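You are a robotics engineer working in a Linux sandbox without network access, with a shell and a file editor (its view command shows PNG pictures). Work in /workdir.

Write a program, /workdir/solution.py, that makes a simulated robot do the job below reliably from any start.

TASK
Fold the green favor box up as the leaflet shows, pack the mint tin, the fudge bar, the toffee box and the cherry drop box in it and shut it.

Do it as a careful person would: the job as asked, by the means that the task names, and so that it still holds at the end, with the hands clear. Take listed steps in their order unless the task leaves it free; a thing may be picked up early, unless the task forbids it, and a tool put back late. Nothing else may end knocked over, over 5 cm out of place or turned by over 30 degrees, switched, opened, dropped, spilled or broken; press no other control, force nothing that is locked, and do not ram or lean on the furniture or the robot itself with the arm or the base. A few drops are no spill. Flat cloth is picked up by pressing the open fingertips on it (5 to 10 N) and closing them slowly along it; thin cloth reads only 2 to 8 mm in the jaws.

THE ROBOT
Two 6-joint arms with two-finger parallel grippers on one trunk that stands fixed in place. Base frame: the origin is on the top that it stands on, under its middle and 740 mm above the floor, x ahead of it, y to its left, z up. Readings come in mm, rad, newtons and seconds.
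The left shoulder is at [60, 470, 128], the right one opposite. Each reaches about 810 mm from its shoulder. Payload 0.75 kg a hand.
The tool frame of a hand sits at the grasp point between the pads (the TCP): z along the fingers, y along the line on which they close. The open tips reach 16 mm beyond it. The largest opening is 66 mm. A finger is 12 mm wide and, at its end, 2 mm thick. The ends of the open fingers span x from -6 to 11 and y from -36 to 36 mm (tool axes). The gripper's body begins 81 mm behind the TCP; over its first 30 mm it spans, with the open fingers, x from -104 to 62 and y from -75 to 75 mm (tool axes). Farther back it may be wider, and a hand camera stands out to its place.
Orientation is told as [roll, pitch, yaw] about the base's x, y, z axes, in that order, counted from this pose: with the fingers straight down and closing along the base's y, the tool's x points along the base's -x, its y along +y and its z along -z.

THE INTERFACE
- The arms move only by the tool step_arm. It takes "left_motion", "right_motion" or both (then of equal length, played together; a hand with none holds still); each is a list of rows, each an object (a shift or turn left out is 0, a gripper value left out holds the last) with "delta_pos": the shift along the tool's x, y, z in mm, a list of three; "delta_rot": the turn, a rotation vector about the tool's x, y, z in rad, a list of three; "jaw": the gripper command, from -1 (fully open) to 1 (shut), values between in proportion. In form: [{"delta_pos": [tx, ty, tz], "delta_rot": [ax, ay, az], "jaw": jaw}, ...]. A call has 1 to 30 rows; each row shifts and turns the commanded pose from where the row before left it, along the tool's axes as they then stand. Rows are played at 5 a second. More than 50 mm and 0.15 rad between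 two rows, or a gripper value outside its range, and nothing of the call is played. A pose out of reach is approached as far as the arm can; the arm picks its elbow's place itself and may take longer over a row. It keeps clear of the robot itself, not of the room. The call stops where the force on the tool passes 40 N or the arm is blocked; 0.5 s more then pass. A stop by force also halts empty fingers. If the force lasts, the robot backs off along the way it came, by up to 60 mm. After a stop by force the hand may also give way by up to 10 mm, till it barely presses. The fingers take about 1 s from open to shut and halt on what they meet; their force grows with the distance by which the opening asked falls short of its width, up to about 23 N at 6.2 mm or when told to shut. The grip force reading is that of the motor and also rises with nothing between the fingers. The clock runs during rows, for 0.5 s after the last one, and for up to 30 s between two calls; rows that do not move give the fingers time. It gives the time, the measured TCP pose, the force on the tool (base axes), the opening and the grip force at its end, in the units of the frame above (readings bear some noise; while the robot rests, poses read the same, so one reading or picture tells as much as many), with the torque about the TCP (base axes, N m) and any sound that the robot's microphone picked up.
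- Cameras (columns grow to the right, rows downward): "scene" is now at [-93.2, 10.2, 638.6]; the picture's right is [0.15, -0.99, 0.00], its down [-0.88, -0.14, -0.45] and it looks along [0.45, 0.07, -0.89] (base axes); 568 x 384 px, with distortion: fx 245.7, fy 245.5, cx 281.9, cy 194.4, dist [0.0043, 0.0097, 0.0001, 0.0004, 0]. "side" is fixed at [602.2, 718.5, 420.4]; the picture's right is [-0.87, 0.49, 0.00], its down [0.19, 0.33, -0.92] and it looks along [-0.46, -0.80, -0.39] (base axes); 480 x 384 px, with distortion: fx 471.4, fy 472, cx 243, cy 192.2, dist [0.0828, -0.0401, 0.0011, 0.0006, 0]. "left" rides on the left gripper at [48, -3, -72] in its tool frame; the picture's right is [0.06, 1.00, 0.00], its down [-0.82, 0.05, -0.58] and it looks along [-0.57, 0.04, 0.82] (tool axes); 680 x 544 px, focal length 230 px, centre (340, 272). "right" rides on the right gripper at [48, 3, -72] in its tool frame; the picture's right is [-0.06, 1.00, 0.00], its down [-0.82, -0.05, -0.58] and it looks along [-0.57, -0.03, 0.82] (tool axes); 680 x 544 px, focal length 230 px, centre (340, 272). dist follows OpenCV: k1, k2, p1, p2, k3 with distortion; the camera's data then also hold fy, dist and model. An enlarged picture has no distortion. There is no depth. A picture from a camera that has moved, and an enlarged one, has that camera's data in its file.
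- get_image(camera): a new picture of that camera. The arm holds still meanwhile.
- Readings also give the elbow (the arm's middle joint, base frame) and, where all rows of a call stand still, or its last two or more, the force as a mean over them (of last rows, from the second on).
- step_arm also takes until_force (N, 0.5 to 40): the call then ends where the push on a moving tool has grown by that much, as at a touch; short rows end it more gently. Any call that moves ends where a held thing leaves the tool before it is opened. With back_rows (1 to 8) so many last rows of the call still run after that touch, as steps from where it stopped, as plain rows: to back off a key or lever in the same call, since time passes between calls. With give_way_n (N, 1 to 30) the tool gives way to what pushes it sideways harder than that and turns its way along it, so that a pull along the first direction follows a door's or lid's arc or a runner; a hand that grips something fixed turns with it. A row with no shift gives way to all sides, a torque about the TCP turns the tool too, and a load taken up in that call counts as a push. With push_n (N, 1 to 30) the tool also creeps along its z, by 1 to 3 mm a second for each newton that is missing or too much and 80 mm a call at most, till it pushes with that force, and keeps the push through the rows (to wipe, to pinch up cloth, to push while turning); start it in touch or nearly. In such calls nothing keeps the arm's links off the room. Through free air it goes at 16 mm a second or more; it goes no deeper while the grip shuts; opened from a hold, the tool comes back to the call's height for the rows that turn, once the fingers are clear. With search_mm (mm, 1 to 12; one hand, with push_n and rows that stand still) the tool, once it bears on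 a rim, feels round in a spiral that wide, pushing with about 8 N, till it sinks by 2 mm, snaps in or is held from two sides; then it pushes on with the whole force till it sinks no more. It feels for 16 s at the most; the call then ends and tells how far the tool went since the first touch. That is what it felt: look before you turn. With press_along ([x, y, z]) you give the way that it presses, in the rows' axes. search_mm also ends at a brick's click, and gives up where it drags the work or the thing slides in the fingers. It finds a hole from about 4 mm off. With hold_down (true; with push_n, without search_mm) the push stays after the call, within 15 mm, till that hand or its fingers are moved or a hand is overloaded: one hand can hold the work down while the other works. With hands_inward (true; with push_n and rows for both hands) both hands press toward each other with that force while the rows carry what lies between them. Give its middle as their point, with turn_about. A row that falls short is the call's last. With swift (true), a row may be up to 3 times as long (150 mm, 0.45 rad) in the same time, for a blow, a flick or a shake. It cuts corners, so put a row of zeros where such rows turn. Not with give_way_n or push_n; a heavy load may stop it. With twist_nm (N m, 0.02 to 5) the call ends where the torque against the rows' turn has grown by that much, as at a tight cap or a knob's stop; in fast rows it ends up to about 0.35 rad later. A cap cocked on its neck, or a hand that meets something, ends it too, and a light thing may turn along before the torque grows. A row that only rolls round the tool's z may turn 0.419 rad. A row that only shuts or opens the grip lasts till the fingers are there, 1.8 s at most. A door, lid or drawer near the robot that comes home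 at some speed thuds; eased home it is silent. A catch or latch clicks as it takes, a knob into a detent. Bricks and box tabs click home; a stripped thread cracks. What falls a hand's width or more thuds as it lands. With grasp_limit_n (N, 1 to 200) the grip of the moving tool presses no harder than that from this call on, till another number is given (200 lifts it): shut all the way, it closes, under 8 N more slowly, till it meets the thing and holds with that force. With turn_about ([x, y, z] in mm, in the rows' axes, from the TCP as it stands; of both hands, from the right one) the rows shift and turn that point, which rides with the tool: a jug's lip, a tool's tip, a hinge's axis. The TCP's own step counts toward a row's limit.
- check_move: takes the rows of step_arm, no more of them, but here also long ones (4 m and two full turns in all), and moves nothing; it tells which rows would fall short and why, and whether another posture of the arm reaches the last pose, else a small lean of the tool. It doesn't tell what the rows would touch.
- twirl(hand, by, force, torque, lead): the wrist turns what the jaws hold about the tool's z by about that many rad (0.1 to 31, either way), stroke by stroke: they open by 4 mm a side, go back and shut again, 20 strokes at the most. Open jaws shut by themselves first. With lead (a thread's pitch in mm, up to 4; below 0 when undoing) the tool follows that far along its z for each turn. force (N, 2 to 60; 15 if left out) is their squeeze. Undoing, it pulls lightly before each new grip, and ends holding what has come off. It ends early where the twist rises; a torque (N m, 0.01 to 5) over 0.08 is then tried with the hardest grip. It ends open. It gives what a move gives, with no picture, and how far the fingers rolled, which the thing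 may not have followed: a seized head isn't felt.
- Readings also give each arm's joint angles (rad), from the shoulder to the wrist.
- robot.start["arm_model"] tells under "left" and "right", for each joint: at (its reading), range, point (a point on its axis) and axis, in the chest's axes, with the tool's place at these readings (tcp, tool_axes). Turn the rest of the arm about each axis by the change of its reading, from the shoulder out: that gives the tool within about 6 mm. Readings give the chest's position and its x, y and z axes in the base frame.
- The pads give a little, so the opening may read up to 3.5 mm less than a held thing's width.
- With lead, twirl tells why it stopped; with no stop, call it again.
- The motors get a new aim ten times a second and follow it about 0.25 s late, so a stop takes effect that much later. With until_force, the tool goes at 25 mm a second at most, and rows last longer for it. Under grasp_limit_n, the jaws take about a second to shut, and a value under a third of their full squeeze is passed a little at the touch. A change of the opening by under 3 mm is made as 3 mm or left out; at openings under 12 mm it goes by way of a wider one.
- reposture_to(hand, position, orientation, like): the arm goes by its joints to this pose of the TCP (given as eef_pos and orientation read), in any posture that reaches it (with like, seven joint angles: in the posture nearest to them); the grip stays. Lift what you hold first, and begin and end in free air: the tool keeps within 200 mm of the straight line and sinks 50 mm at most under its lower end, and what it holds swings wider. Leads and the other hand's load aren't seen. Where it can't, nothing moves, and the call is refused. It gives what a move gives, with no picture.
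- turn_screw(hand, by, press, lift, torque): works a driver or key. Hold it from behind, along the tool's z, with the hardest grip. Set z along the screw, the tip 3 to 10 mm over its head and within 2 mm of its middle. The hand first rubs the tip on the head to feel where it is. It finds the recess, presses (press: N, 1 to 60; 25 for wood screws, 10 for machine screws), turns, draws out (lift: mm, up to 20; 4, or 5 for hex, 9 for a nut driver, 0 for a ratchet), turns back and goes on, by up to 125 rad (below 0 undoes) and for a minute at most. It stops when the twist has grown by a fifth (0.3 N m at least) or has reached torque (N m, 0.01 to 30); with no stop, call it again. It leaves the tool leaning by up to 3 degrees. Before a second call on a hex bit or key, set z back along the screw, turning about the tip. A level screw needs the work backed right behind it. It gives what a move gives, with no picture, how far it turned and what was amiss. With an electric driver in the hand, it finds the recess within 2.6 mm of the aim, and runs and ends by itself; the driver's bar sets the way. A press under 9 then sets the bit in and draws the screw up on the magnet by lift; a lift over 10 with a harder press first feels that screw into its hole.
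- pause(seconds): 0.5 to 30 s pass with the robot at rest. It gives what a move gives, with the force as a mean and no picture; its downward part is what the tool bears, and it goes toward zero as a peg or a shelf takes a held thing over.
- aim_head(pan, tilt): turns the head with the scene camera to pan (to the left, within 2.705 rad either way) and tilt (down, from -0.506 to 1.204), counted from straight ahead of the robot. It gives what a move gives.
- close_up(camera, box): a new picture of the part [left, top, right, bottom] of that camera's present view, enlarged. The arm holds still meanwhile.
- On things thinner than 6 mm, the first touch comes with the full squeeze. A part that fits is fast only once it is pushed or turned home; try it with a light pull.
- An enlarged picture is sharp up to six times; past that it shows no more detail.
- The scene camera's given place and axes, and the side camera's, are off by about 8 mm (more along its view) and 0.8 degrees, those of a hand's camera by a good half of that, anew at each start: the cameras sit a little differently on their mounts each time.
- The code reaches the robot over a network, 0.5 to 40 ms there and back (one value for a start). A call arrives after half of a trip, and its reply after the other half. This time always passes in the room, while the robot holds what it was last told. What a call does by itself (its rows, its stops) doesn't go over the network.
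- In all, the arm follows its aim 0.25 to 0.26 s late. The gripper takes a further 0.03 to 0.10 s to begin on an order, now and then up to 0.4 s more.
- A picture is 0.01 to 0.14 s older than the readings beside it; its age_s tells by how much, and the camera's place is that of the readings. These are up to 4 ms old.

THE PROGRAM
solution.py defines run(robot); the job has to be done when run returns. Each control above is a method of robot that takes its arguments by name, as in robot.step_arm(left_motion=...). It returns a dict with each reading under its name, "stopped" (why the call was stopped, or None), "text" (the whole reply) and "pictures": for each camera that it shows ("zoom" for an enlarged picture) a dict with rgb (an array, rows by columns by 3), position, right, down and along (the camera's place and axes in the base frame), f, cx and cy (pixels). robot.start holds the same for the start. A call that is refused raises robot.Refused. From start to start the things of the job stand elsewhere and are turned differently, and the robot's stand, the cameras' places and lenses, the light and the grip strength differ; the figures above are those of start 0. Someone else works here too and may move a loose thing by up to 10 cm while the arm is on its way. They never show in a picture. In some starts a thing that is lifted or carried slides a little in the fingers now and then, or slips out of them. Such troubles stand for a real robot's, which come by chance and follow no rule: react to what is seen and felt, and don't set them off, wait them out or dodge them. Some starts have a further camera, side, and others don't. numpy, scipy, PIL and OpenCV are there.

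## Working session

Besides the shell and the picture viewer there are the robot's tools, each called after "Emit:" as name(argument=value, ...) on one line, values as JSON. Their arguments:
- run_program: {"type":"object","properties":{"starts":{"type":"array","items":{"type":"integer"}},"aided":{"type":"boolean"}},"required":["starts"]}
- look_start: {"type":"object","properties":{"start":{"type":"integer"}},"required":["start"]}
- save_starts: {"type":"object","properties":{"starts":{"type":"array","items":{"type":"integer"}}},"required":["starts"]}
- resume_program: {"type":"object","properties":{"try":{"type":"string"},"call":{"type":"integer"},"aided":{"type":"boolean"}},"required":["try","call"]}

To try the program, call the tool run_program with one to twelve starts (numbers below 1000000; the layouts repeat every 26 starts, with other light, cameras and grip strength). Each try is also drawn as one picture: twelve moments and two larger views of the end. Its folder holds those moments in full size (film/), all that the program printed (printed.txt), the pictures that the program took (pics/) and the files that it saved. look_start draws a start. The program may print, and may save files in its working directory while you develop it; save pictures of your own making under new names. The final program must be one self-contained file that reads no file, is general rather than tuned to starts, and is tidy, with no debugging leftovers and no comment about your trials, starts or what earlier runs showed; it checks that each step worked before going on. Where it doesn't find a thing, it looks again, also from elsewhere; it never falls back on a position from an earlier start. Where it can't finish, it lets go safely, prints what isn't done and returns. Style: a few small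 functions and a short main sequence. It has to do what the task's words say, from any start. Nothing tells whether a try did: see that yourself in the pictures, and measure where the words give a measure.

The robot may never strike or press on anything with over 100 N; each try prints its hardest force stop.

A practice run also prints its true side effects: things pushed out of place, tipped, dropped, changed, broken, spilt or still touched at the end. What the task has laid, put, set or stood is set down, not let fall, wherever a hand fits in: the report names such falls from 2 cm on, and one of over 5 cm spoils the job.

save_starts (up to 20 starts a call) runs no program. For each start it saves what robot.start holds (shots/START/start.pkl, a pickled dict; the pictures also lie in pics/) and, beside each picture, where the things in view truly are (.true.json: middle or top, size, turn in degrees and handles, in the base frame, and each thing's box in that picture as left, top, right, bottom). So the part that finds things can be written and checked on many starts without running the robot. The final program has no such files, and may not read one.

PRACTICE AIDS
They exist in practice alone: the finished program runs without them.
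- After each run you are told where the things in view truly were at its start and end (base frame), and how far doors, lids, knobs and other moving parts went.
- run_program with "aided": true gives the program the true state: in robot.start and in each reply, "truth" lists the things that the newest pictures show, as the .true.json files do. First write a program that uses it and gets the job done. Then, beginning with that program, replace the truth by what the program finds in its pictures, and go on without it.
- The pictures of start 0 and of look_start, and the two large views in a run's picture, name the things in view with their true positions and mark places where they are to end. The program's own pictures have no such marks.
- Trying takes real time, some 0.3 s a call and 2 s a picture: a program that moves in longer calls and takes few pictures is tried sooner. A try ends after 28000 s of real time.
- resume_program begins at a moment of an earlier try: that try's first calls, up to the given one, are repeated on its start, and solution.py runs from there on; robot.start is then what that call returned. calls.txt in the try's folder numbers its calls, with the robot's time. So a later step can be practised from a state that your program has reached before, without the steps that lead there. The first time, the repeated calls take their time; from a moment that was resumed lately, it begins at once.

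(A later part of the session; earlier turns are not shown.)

View /workdir/tmp/slip.png

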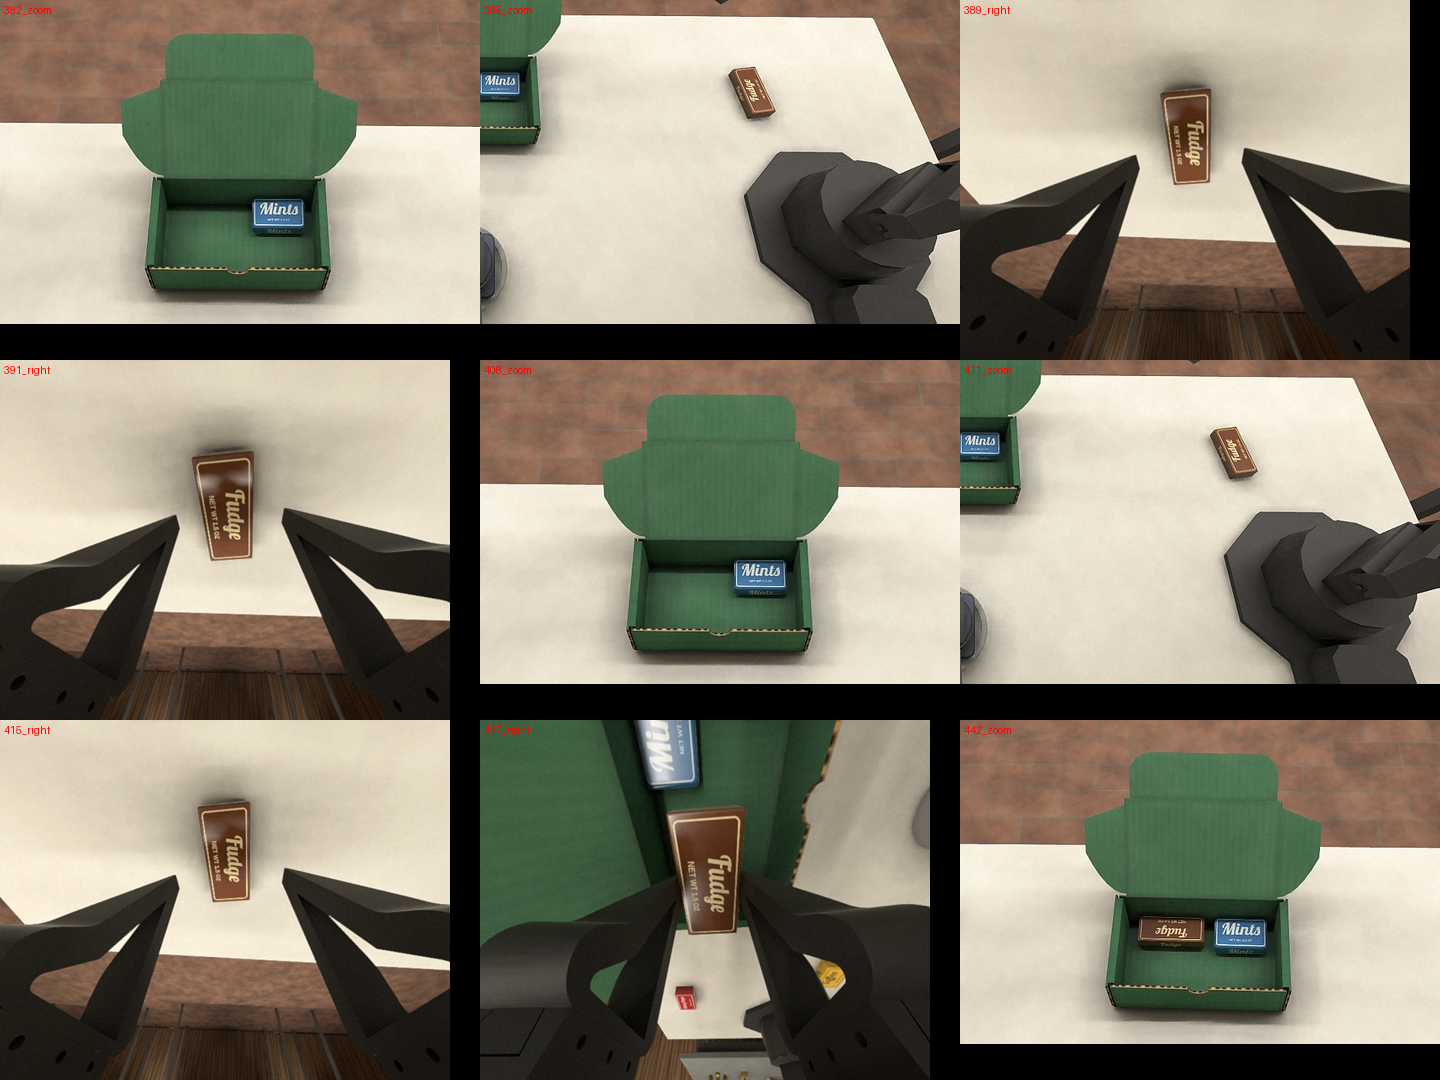

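```bash
cd /workdir && sed -n 560,1130p solution.py
```

```text
class Arm:
    """Plans in true poses of the fingertips and leads the soft joints by what their friction holds back."""

    def __init__(self, start, hand, belief):
        self.hand, self.side, self.belief, self.chain = hand, SIDE[hand], belief, belief.chains[hand]
        self.mount = np.linalg.inv(read_tool(start, hand) @ FINGERTIP) @ Picture(start['pictures'][hand]).told
        self.sag, self.calibrated, self.taken_from = np.zeros(3), False, None
        self.read(start)
        self.let_be()

    def read(self, reply):
        rough = np.array(reply[self.hand + '_joint angles'])[JOINTS]
        self.q = self.chain.solve(read_tool(reply, self.hand), rough)[0]
        self.gap = reply[self.hand + '_finger_gap']

    def let_be(self):
        """Takes the measured pose as the commanded one, as the robot does at the start and after a stop."""
        self.aim, self.command = self.q.copy(), self.chain.forward(self.q)
        self.heading, self.bias, self.push = np.zeros(6), np.zeros(6), np.zeros(3)

    def tip(self, q=None):
        return self.belief.fingertip(self.hand, self.q if q is None else q)

    @property
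    def goal(self):
        return self.tip(self.aim)

    @property
    def is_aside(self):
        return self.goal[2, 3] > 160 and abs(self.goal[1, 3]) > 280

    @property
    def facing(self):
        """The sign of the box's y on this arm's side."""
        return self.side if self.belief.box()[0, 0] > 0 else -self.side

    def at(self, tip, bearing, lean, roll=0, lower=0):
        """A grasp in the box frame, told as for the left hand and mirrored for the right. With the gap
        between the fingers given as lower, the point is that of the lower finger."""
        s = self.facing
        return self.belief.box() @ grasp(np.multiply(tip, (1, s, 1)), s * bearing, lean, s * roll) \
            @ pose((0, -s * np.sign(roll) * lower / 2, 0))

    def joints_for(self, goal, q):
        q, miss = self.chain.solve(goal, q, self.tip)
        if miss > 1 or (q < self.chain.range[:, 0] + 0.02).any() or (q > self.chain.range[:, 1] - 0.02).any():
            raise Failed(f'the {self.hand} hand cannot reach {np.round(goal[:3, 3])}')
        return q

    def posture_for(self, goal):
        """The joint angles for a goal with the forearm turned least."""
        found = []
        for bend, roll in ((1, 0), (1, 2), (1, -2), (-1, 0), (-1, 2), (-1, -2)):
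            try:
                found.append(self.joints_for(goal, np.r_[self.chain.rest[:3], 0, bend, roll]))
            except Failed:
                pass
        if not found:
            raise Failed(f'the {self.hand} hand cannot reach {np.round(goal[:3, 3])}')
        return min(found, key=lambda q: abs(q[3]) + (q[4] < 0))

    def row(self, q, push):
        """The row that takes the joints to q, with the fingertips pushing with a force (N) on what they touch."""
        self.heading = np.clip(self.heading + (q - self.aim) / 1e-3, -1, 1)
        self.bias *= np.exp(-np.abs(q - self.aim) / 0.04)
        self.aim, self.push = q, push
        strain = self.chain.jacobian(q)[:3].T @ push / 1000 / STIFFNESS
        self.heading = np.clip(self.heading + 0.3 * strain / FRICTION, -1, 1)
        lag = FRICTION * self.heading
        reach = np.hypot(*(apply(self.chain.forward(q), (0, 0, -100)) - self.chain.points[1])[:2])
        lag[1] += (reach - 330) * (2.2e-5 * self.heading[1] - 5.5e-5)
        command = pose(-self.sag) @ self.chain.forward(q + lag + self.bias + strain)
        step = np.linalg.inv(self.command) @ command
        self.command = command
        return {'delta_pos': step[:3, 3].tolist(), 'delta_rot': rotvec(step).tolist()}


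class Rig:
    def __init__(self, robot):
        self.robot, self.reply = robot, robot.start
        self.belief = Belief({hand: Chain(robot.start, hand) for hand in HANDS})
        self.arms = self.left, self.right = [Arm(robot.start, hand, self.belief) for hand in HANDS]
        self.scene = Picture(robot.start['pictures']['scene'])
        self.edge, self.ends, self.gains, self.sweets, self.packed, self.clicks = None, None, {}, {}, {}, 0

    def both(self, value):
        return dict.fromkeys(self.arms, value)

    def nearer(self, place):
        return self.left if place[1] > 0 else self.right

    def call(self, control, **arguments):
        self.reply = getattr(self.robot, control)(**arguments)
        self.clicks += self.reply['text'].count('click')
        for arm in self.arms if control in ('step_arm', 'pause') else ():
            arm.read(self.reply)
        return self.reply

    def play(self, plans, gap=None, **options):
        """Plays each arm's list of joint angles and pushes. Card that slips from the fingers is no cause to stop."""
        gap, slips = gap or {}, 0
        while any(plans.values()):
            rows = {arm: [arm.row(*step) if step else {} for step in plan[:30]] for arm, plan in plans.items()}
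            for arm in gap:
                rows[arm][0]['jaw'] = 1 - 2 * gap[arm] / OPEN
            stop = self.call('step_arm', **{arm.hand + '_motion': rows[arm] for arm in rows}, **options)['stopped']
            done = 30
            if 'short by' in self.reply['text']:
                stop = 'the pose is out of reach'
            if stop:
                for arm in self.arms:
                    arm.let_be()
                slips += 1
                if 'left the tool' not in stop or slips > 3 or any(arm.taken_from is not None for arm in plans):
                    raise Failed('a move was stopped: ' + stop)
                done = int(re.search(r'row (\d+)', stop)[1]) - 1
            plans = {arm: plan[done:] for arm, plan in plans.items()}

    def move(self, paths, speed=120, gap=None, push=None):
        """Leads each arm through its list of poses, at a speed in mm/s. The fingers go to their gap at
        once; the push (N, per arm) is reached by the end of the first stretch."""
        plans = {arm: [(arm.aim, arm.push)] for arm in paths}
        for goals in zip(*paths.values()):
            starts = [arm.tip(plan[-1][0]) for arm, plan in plans.items()]
            pushes = [(plan[-1][1], np.array((push or {}).get(arm, (0, 0, 0)), float)) for arm, plan in plans.items()]
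            span = max(max(np.linalg.norm(b[:3, 3] - a[:3, 3]) * 5 / speed,
                           np.linalg.norm(rotvec(a.T @ b)) / min(0.09, speed / 700), np.linalg.norm(g - f) / 2.5)
                       for a, b, (f, g) in zip(starts, goals, pushes))
            count = max(1, int(np.ceil(span - 0.1)))
            for share in np.arange(1, count + 1) / count:
                for (arm, plan), a, b, (f, g) in zip(plans.items(), starts, goals, pushes):
                    plan.append((arm.joints_for(between(a, b, share), plan[-1][0]), f + share * (g - f)))
        self.play({arm: plan[1:] for arm, plan in plans.items()}, gap)

    def swing(self, goals, gap=None):
        """Takes arms by their joints to poses in free air, and learns there how far they sag."""
        ways = {arm: np.linspace(arm.aim, arm.posture_for(goal), 41) for arm, goal in goals.items()}
        steps = [np.linalg.inv(arm.tip(p)) @ arm.tip(q) for arm, way in ways.items() for p, q in zip(way, way[1:])]
        count = int(np.ceil(40 * max(max(np.linalg.norm(T[:3, 3]) / 30, np.linalg.norm(rotvec(T)) / 0.1)
                                     for T in steps)))
        count = max(count, *(int(np.abs(way[-1] - way[0]).max() / 0.14) + 1 for way in ways.values()))
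        self.play({arm: [(q, np.zeros(3)) for q in np.linspace(way[0], way[-1], count + 1)[1:]]
                   for arm, way in ways.items()}, gap)
        for arm in goals:
            arm.sag = np.clip(arm.sag + 0.3 * (arm.tip() - arm.goal)[:3, 3], -8, 8)

    def clear(self, arm, goals):
        """Whether the arm passes through these poses without meeting the robot itself."""
        way = list(np.linspace(arm.aim, arm.posture_for(goals[0]), 9)[1:])
        for goal in goals[1:]:
            way.append(arm.joints_for(goal, way[-1]))
        poses = [arm.command] + [arm.chain.forward(q) for q in way]
        steps = [np.linalg.inv(a) @ b for a, b in zip(poses, poses[1:])]
        rows = [{'delta_pos': step[:3, 3].tolist(), 'delta_rot': rotvec(step).tolist()} for step in steps]
        return 'fall short' not in self.call('check_move', **{arm.hand + '_motion': rows})['text']

    def settle(self, *arms, within=0.7):
        """Corrects the commands of hands in free air till they stand at their goals."""
        for _ in range(5):
            off = [arm for arm in arms if np.linalg.norm((arm.tip() - arm.goal)[:3, 3]) > within]
            if not off:
                return
            for arm in off:
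                error = arm.aim - arm.q
                matters = np.linalg.norm(arm.chain.jacobian(arm.q)[:3], axis=0) * np.abs(error) > within / 2
                back = matters & (error * arm.heading < 0)
                arm.heading = np.where(back, np.sign(error), arm.heading)
                bias = np.where(back, -0.35 * FRICTION * arm.heading, arm.bias + 0.9 * error * matters)
                arm.bias = bias.clip(-0.04, 0.04)
            self.play({arm: [(arm.aim, arm.push)] for arm in off})

    def upthrust(self, arm):
        return self.reply[arm.hand + '_force'][2]

    def grip(self, gaps, force=200):
        self.play({arm: [None] for arm in gaps}, gaps, grasp_limit_n=force)

    def wait(self, seconds):
        self.call('pause', seconds=seconds)

    def picture(self, camera, box=None):
        """A new picture, enlarged to a box if one is given. A camera's first one sets its colour balance."""
        if box is None:
            data = self.call('get_image', camera=camera)['pictures'][camera]
        else:
            data = self.call('close_up', camera=camera, box=box.tolist())['pictures']['zoom']
        if camera not in self.gains:
            self.gains[camera] = balance(data['rgb'])
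        return Picture(data, self.gains[camera])

    def hand_view(self, arm):
        return View(self.belief, self.picture(arm.hand), arm)

    def scene_view(self, points=None, margin=6):
        """The head's picture, enlarged to the part that shows the points if any are given."""
        if points is None:
            return View(self.belief, self.picture('scene'))
        pixels = self.scene.project(self.scene.told @ nudge(self.belief['scene']), np.array(points, float))
        size = np.array(self.scene.rgb.shape[1::-1])
        box = np.r_[np.clip(pixels.min(0) - margin, 0, size - 20), np.clip(pixels.max(0) + margin, 20, size)]
        return View(self.belief, self.picture('scene', box))


# ---------------------------------------------------------------- getting ready

def stance(arm, tip, out=0, ahead=0, roll=0):
    """A pose of the fingertips. Upright, the fingers point down and close along x, with the camera on the
    arm's own side. The hand is rolled about the fingers, then leant out to that side and ahead to +x."""
    upright = pose(axes=np.c_[arm.side * Y, arm.side * X, -Z])
    return pose(tip) @ turn(Y, ahead) @ turn(X, -arm.side * out) @ turn(Z, arm.side * roll) @ upright


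def place_blank(rig):
    view = rig.scene_view()
    match, place = find_blank(view)
    if match < 0.6:
        raise Failed('the flat box is not in sight')
    rig.belief.reset('box', [20, 20, 0.01, 0.01, 0.01, 5], [place[0], place[1], 0, 0, 0, place[2]])
    view.fit_box((6, 4, 3, 2))


def calibrate(rig):
    """Learns where the fingertips and the cameras truly are, from views of the flat blank."""
    rig.belief.forget()
    rig.gains.clear()
    rig.call('aim_head', pan=0, tilt=1.1)
    rig.scene = rig.scene_view().picture
    stances = (((250, 190, 150), 20, 0, 20), ((300, 170, 110), 30, 25, 60), ((290, 130, 70), 10, 10, 95),
               ((230, 150, 70), 50, 0, 0), ((200, 150, 90), 25, -15, -70), ((230, 130, 110), 20, 0, 0))
    fingers = {arm: [] for arm in rig.arms}
    for k, ((x, y, z), *lean) in enumerate(stances):
        rig.move({arm: [stance(arm, (x, arm.side * y, z), *lean)] for arm in rig.arms}, gap=rig.both(OPEN))
        if k == 0:
            place_blank(rig)
        for arm in rig.arms:
            view = rig.hand_view(arm)
            if k == 0:
                view.search_fingers()
            fingers[arm].append(rig.belief.fit(view.finger_edges, (5, 3, 2)))
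            blank = view.fit_box((40, 30, 20, 12, 8, 5, 3, 2) if k < 3 else (12, 6, 3, 2))
            arm.calibrated = np.mean(fingers[arm]) > 0.5 and blank > 0.35
    rig.scene_view(apply(rig.belief.box(), EDGE_POINT)).fit_box((8, 4, 2))
    view = rig.scene_view()
    rig.edge = find_edge(view, (380, 0), 0, (180, 420))[0]
    rig.ends = [find_edge(view, (rig.edge - 60, 660 * side), 90 * side, (124, 50))[1] for side in (-1, 1)]


def is_calibrated(rig):
    return all(arm.calibrated for arm in rig.arms)


# ---------------------------------------------------------------- folding

OVERHANG, HOME = 82, (230, 0, -180)


def polar(centre, radius, angle, below=0):
    """A point of a panel that has turned up by an angle about centre, as (outward, up), or one below it."""
    c, s = np.cos(np.radians(angle)), np.sin(np.radians(angle))
    return centre[0] + radius * c + below * s, centre[1] + radius * s - below * c


def own(arm, panel):
    """The name of that one of a pair of panels which lies on an arm's side."""
    return panel + ('+' if arm.facing > 0 else '-')


def raised(T, height):
    return pose((0, 0, height)) @ T


def backed(T, distance):
    return T @ pose((0, 0, -distance))


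def press(rig, spots, force=9, clear=45):
    """Sets fingertips down on the card."""
    rig.move({arm: [raised(T, clear), raised(T, 8)] for arm, T in spots.items()})
    rig.move({arm: [T] for arm, T in spots.items()}, speed=40)
    rig.move({arm: [T] for arm, T in spots.items()}, push={arm: (0, 0, -force) for arm in spots})


def lift_off(rig, *arms, height=60):
    rig.move({arm: [arm.goal, raised(arm.goal, 10)] for arm in arms}, speed=60)
    rig.move({arm: [raised(arm.goal, height)] for arm in arms})


def stand_by(rig, *arms):
    """Takes hands aside, out of the head's sight of the box."""
    rig.swing({arm: grasp((290, 300 * arm.side, 170), -45 * arm.side + 180, 5) for arm in arms})


def rise(rig, arm, height):
    if arm.goal[2, 3] < height:
        rig.move({arm: [raised(arm.goal, height - arm.goal[2, 3])]})


def retreat(rig):
    for arm in rig.arms:
        rise(rig, arm, 90)
    stand_by(rig, *rig.arms)


def let_go(rig, *arms, gap=40):
    rig.grip({arm: gap for arm in arms})
    rig.move({arm: [backed(arm.goal, 70)] for arm in arms})


def expect(rig, spread, angles):
    for name, angle in angles.items():
        rig.belief.reset(name, spread, angle)


def look(rig, *guesses, spread=10, arm=None):
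    """Finds the box anew, from the head or an arm, folded about as in the one of these guesses that fits best."""
    belief = rig.belief
    before = belief.x.copy(), belief.P.copy()
    extent = [apply(belief.box() @ T, outline) for guess in guesses or [{}]
              for T, outline in zip(panel_poses({**belief.angles(), **guess}).values(), OUTLINES)]
    for shift, yaw, margin, least in ((10, 5, 12, 0.7), (40, 15, 60, 0.6)):
        view, fits = rig.hand_view(arm) if arm else rig.scene_view(np.vstack(extent), margin), []
        for guess in guesses or [{}]:
            belief.x, belief.P = (part.copy() for part in before)
            belief.reset('box', [shift, shift, 0.01, 0.01, 0.01, yaw])
            expect(rig, spread, guess)
            fits.append((view.search_box(), belief.x, belief.P))
        match, belief.x, belief.P = max(fits, key=lambda fit: fit[0])
        if match > least:
            view.fit_box((8, 4, 2))
            return belief.angles()
    belief.x, belief.P = before
    raise Failed('the box is not as expected')


def near(rig, x, yaw, within):
    """Whether the box stands straight ahead at this distance and bearing."""
    return (np.abs(rig.belief['box'][[0, 1, 5]] - (x, 0, yaw)) < np.multiply(within, (1, 2, 0.8))).all()


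def pinch(rig, *arms):
    rig.grip({arm: 0 for arm in arms})
    if min(arm.gap for arm in arms) < 1:
        raise Failed('the fingers missed the card')


def square_up(rig):
    """Slides the flat blank under the fingertips till its front wall hangs squarely over the far edge."""
    spots = {arm: arm.at((-10, 115, 3), 90, 30, 90) for arm in rig.arms}
    rig.swing({arm: raised(T, 60) for arm, T in spots.items()}, gap=rig.both(0))
    press(rig, spots, 4)
    for _ in range(4):
        look(rig)
        if near(rig, rig.edge - OVERHANG, 0, 4):
            break
        box, goal = rig.belief.box(), pose((rig.edge - OVERHANG, 0, 0))
        way = [between(box, goal, share) @ np.linalg.inv(box) for share in (0.25, 0.5, 0.75, 1)]
        rig.move({arm: [pose(apply(T, arm.goal[:3, 3]), arm.goal[:3, :3]) for T in way] for arm in rig.arms},
                 speed=50, push={arm: arm.push for arm in rig.arms})
        rig.belief.x[rig.belief.index['box']] = rig.edge - OVERHANG, 0, 0, 0, 0, 0
    lift_off(rig, *rig.arms)


def is_square(rig):
    look(rig)
    return near(rig, rig.edge - OVERHANG, 0, 5)


def raise_front(rig):
    """Folds the front wall up with a finger from under its overhang, and past upright so that it stays.
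    The farther off the edge is, the more the hand has to come from the side to reach."""
    left, right = rig.arms
    bearing, lean = (np.interp(rig.edge, (365, 425), ends) for ends in ((52, 66), (50, 58)))

    def finger(radius, angle):
        x, z = polar((FLOOR_X, CARD / 2), radius, angle)
        return right.at((x, 35, z), bearing, lean - 0.2 * max(0, angle - 90))

    hold = left.at((-35, 0, 3.5), 110, 35)
    rig.swing({left: raised(hold, 50), right: raised(finger(85, 0), 60)}, gap={left: OPEN, right: 0})
    press(rig, {left: hold})
    look(rig)
    rig.move({right: [finger(85, 10), finger(78, -12)]})
    rig.move({right: [finger(50, -17)]}, speed=40)
    rig.move({right: [finger(46, angle) for angle in np.linspace(-10, 165, 15)]}, speed=60)
    rig.wait(18)
    rig.move({right: [finger(46, angle) for angle in (150, 130, 110, 90)] + [finger(90, 70)]})
    lift_off(rig, left, right, height=90)


def front_stands(rig):
    guesses = ({'front': wall, 'front ear+': ear, 'front ear-': ear} for wall, ear in ((90, -20), (45, 0), (0, 0)))
    return look(rig, *guesses)['front'] > 78


def half_turn(start, end):
    """The box's way, as x, y and yaw, by the middle of the table where it has room to turn."""
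    way = np.linspace(start, end, 13)[1:]
    way[:, :2] += ((245, 20) - way[:, :2]) * np.minimum(1, 1.3 * np.sin(np.radians(way[:, 2:])) ** 2)
    return way


def turn_round(rig):
    """Takes the box by its front wall and slides it round, till its lid hangs over the far edge."""
    arm, goal = rig.left, (rig.edge - OVERHANG - 4, 0, -180)
    spot = apply(panel_poses(rig.belief.angles())['front'], (92, 32, CARD / 2))
    grip = rig.belief.box() @ grasp((*spot[:2], 30), 0, 0, -90)
    rig.swing({arm: backed(grip, 60)}, gap={arm: 40})
    rig.move({arm: [grip]}, speed=80)
    rig.settle(arm, within=1.5)
    pinch(rig, arm)
    held = np.linalg.inv(rig.belief.box()) @ grip
    way = half_turn(rig.belief['box'][[0, 1, 5]], goal)
    rig.move({arm: [pose((x, y, 1)) @ turn(Z, yaw) @ held for x, y, yaw in way]}, speed=70)
    rig.belief.x[rig.belief.index['box'][[0, 1, 5]]] = goal
    let_go(rig, arm, gap=30)


def is_turned(rig):
    look(rig)
    return near(rig, rig.edge - OVERHANG - 4, -180, 10)


def raise_back(rig):
    """Folds the back wall up, and past upright, by a wing of the overhanging lid."""
    left, right = rig.arms

    def wing(back, lid, out=0):
        box = rig.belief.box()
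        return box @ panel_poses({'back': back, 'lid': lid})['lid'] @ np.linalg.inv(box) \
            @ right.at((-170, 98 + out, CARD / 2), 100, 90, -90)

    hold = left.at((14, -40, 3.5), 0, 14, 180)
    rig.swing({left: raised(hold, 75), right: raised(wing(0, 0, 50), 130)}, gap={left: OPEN, right: OPEN})
    press(rig, {left: hold})
    rig.move({right: [wing(0, -4, 50), wing(0, -4)]}, speed=80)
    pinch(rig, right)
    forward = rig.belief.box()[:3, 0]
    rig.move({right: [wing(back, 0) for back in np.linspace(10, 80, 7)]}, speed=70, push={right: Z})
    rig.move({right: [wing(95, -15), wing(110, -33)]}, speed=40, push={right: 3 * forward - 2 * Z})
    rig.move({right: [wing(123, -48), wing(137, -62)]}, speed=40, push={right: 2.5 * forward - 6 * Z})
    force = 7
    for _ in range(8):
        rig.move({right: [wing(150, -68)]}, speed=20, push={right: -force * Z})
        rig.wait(2)
        force = np.clip(force + 0.5 * (right.tip() - right.goal)[2, 3], 0, 18)
    rig.move({right: [wing(135, -60), wing(104, -48)]}, speed=70)
    rig.grip({right: 50})
    rig.move({right: [wing(92, -42), wing(92, -42, 60)]}, speed=70)
    lift_off(rig, left, height=100)


def back_stands(rig):
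    guesses = ({'back': wall, 'lid': lid, 'back ear+': ear, 'back ear-': ear}
               for wall, lid, ear in ((90, -42, -30), (45, 0, 0), (0, 0, 0)))
    return look(rig, *guesses)['back'] > 75


def hold_front(rig, arm):
    """Pinches the front wall, holding it upright and the box on the table."""
    x = apply(panel_poses(rig.belief.angles())['front'], (92, 0, CARD / 2))[0]
    over = arm.at((x, 48, 28), 90, 15, 180)
    box = rig.belief.box()
    hold = box @ turn(Y, 2.5, (FLOOR_X, 0, 0)) @ np.linalg.inv(box) @ arm.at((FLOOR_X, 48, 28), 90, 15, 180)
    rig.swing({arm: backed(over, 60)}, gap={arm: 40})
    rig.move({arm: [over]}, speed=80)
    rig.settle(arm, within=1.5)
    rig.move({arm: [hold]}, speed=10, gap={arm: 0})
    expect(rig, 2, {'front': 88})


def fold_ear(rig, arm, wall):
    """Sweeps an ear inward, far enough that it springs back to square."""
    name = own(arm, wall + ' ear')
    end = 1 if wall == 'front' else -1

    def finger(angle, radius=39):
        ear = panel_poses({**rig.belief.angles(), name: angle})[name]
        x, y, _ = apply(ear, (end * 76, arm.facing * (90 + radius), -7))
        if wall == 'front':
            return arm.at((x, abs(y), 18), 105, 20, 165)
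        bearing, lean = (np.interp(angle, (55, 90, 125, 160), v) for v in ((90, 90, 55, 35), (40, 24, 15, 18)))
        return arm.at((x, abs(y), 18), bearing, lean, 290 - bearing)

    start = -60 if wall == 'front' else rig.belief[name][0] - 18
    outside = finger(start, 39 if wall == 'front' else 64)
    rig.swing({arm: raised(backed(outside, 45), 30)}, gap={arm: 0})
    rig.move({arm: [backed(outside, 45), outside, finger(start)]})
    rig.move({arm: [finger(angle) for angle in np.linspace(start, 158, 10)[1:]]}, speed=70)
    rig.wait(5)
    rig.move({arm: [finger(angle) for angle in (140, 115, 90, 70)]})
    rig.move({arm: [backed(arm.goal, 30), raised(backed(arm.goal, 30), 40)]})
    expect(rig, 3, {name: 88})


def fold_ears(rig):
    """Draws the box back from the edge and folds the ears that are still out."""
    for arm, other in (rig.arms[::-1], rig.arms):
        hold_front(rig, other)
        shift = pose((*(HOME[:2] - rig.belief['box'][:2]), 0))
        if np.linalg.norm(shift[:3, 3]) > 10:
            rig.move({other: [raised(shift @ other.goal, 1), shift @ other.goal]}, speed=70)
            rig.belief.x[rig.belief.index['box'][:2]] = HOME[:2]
        look(rig)
        for wall in ('back', 'front'):
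            if rig.belief[own(arm, wall + ' ear')] < 45:
                fold_ear(rig, arm, wall)
        let_go(rig, other)


def ears_are_in(rig):
    ears = {name: 88 for name in NAMES if 'ear' in name}
    look(rig, {'back': 84, 'lid': -42})
    angles = look(rig, ears, spread=50)
    expect(rig, 3, {name: 88 for name in ears if angles[name] > 45})
    return min(angles[name] for name in ears) > 45


def right_back(rig, arm):
    """Draws the back wall upright again by an ear: the inner walls roll over only between upright walls."""
    def ear(back):
        box = rig.belief.box()
        return box @ turn(Y, back - 90, (-FLOOR_X, 0, CARD / 2)) @ np.linalg.inv(box) \
            @ arm.at((-27, 90, 24), 90, 0, 90) @ turn(Y, 20)

    rig.swing({arm: backed(ear(84), 65)}, gap={arm: 40})
    rig.move({arm: [ear(84)]}, speed=80)
    rig.grip({arm: 0})
    rig.move({arm: [ear(95)]}, speed=30, push={arm: -3 * Z})
    let_go(rig, arm)
    expect(rig, 2, {'back': 88})


def astride(arm, y, z, lean=48, gap=0):
    return arm.at((12, y, z), 90, lean, -90, gap)


def roll_side(rig, arm, other, heel):
    """Raises an outer wall and rolls its inner wall over the ears. The other hand holds the box, and tilts
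    it about its far end, the heel, to let a finger under the card."""
    rig.swing({arm: astride(arm, 228, 60)}, gap={arm: 0})
    rig.move({arm: [astride(arm, 222, 7)]}, speed=80)
    rig.settle(arm, within=1.5)
    box, hold = rig.belief.box(), other.goal
    tilted = box @ turn(X, 5 * arm.facing, (0, -heel * arm.facing, 0)) @ np.linalg.inv(box) @ hold
    rig.move({other: [raised(tilted, 4)]}, speed=30)
    rig.move({arm: [astride(arm, 188, 8)]}, speed=50)
    rig.move({other: [hold], arm: [astride(arm, 185, 20)]}, speed=30, push={other: -4 * Z})
    rig.move({arm: [astride(arm, 176, 42)]}, speed=60)
    rig.grip({arm: 48})
    rig.move({arm: [astride(arm, *polar((FLOOR_Y, 1.5), 89, a), 48, -48) for a in (55, 70, 85, 95)]}, speed=70)
    way = (103, 48, 48), (98, 38, 45), (97, 36, 28), (97, 33, 10)
    rig.move({arm: [astride(arm, y, z, lean, 48) for y, z, lean in way]}, speed=60)
    for gap, z in ((44, 18), (40, 7), (30, 7), (22, 7), (14, 7)):
        rig.move({arm: [astride(arm, 96, z, 1, gap)]}, speed=40, gap={arm: gap})
    seat_tabs(rig, arm)


def seat_tabs(rig, *arms):
    """Squeezes rolled walls and leans inward, so that the inner fingertips drive the tabs into their slots."""
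    rig.grip({arm: 0 for arm in arms})
    rig.move({arm: [astride(arm, 90, 8, lean) for lean in (-7, 0)] for arm in arms}, speed=8)


def straddle(rig, *arms):
    rig.swing({arm: astride(arm, 90, 90, 0) for arm in arms}, gap={arm: 34 for arm in arms})
    rig.move({arm: [astride(arm, 90, 8, 0)] for arm in arms}, speed=60)
    seat_tabs(rig, *arms)


def fold_sides(rig):
    left, right = rig.arms
```

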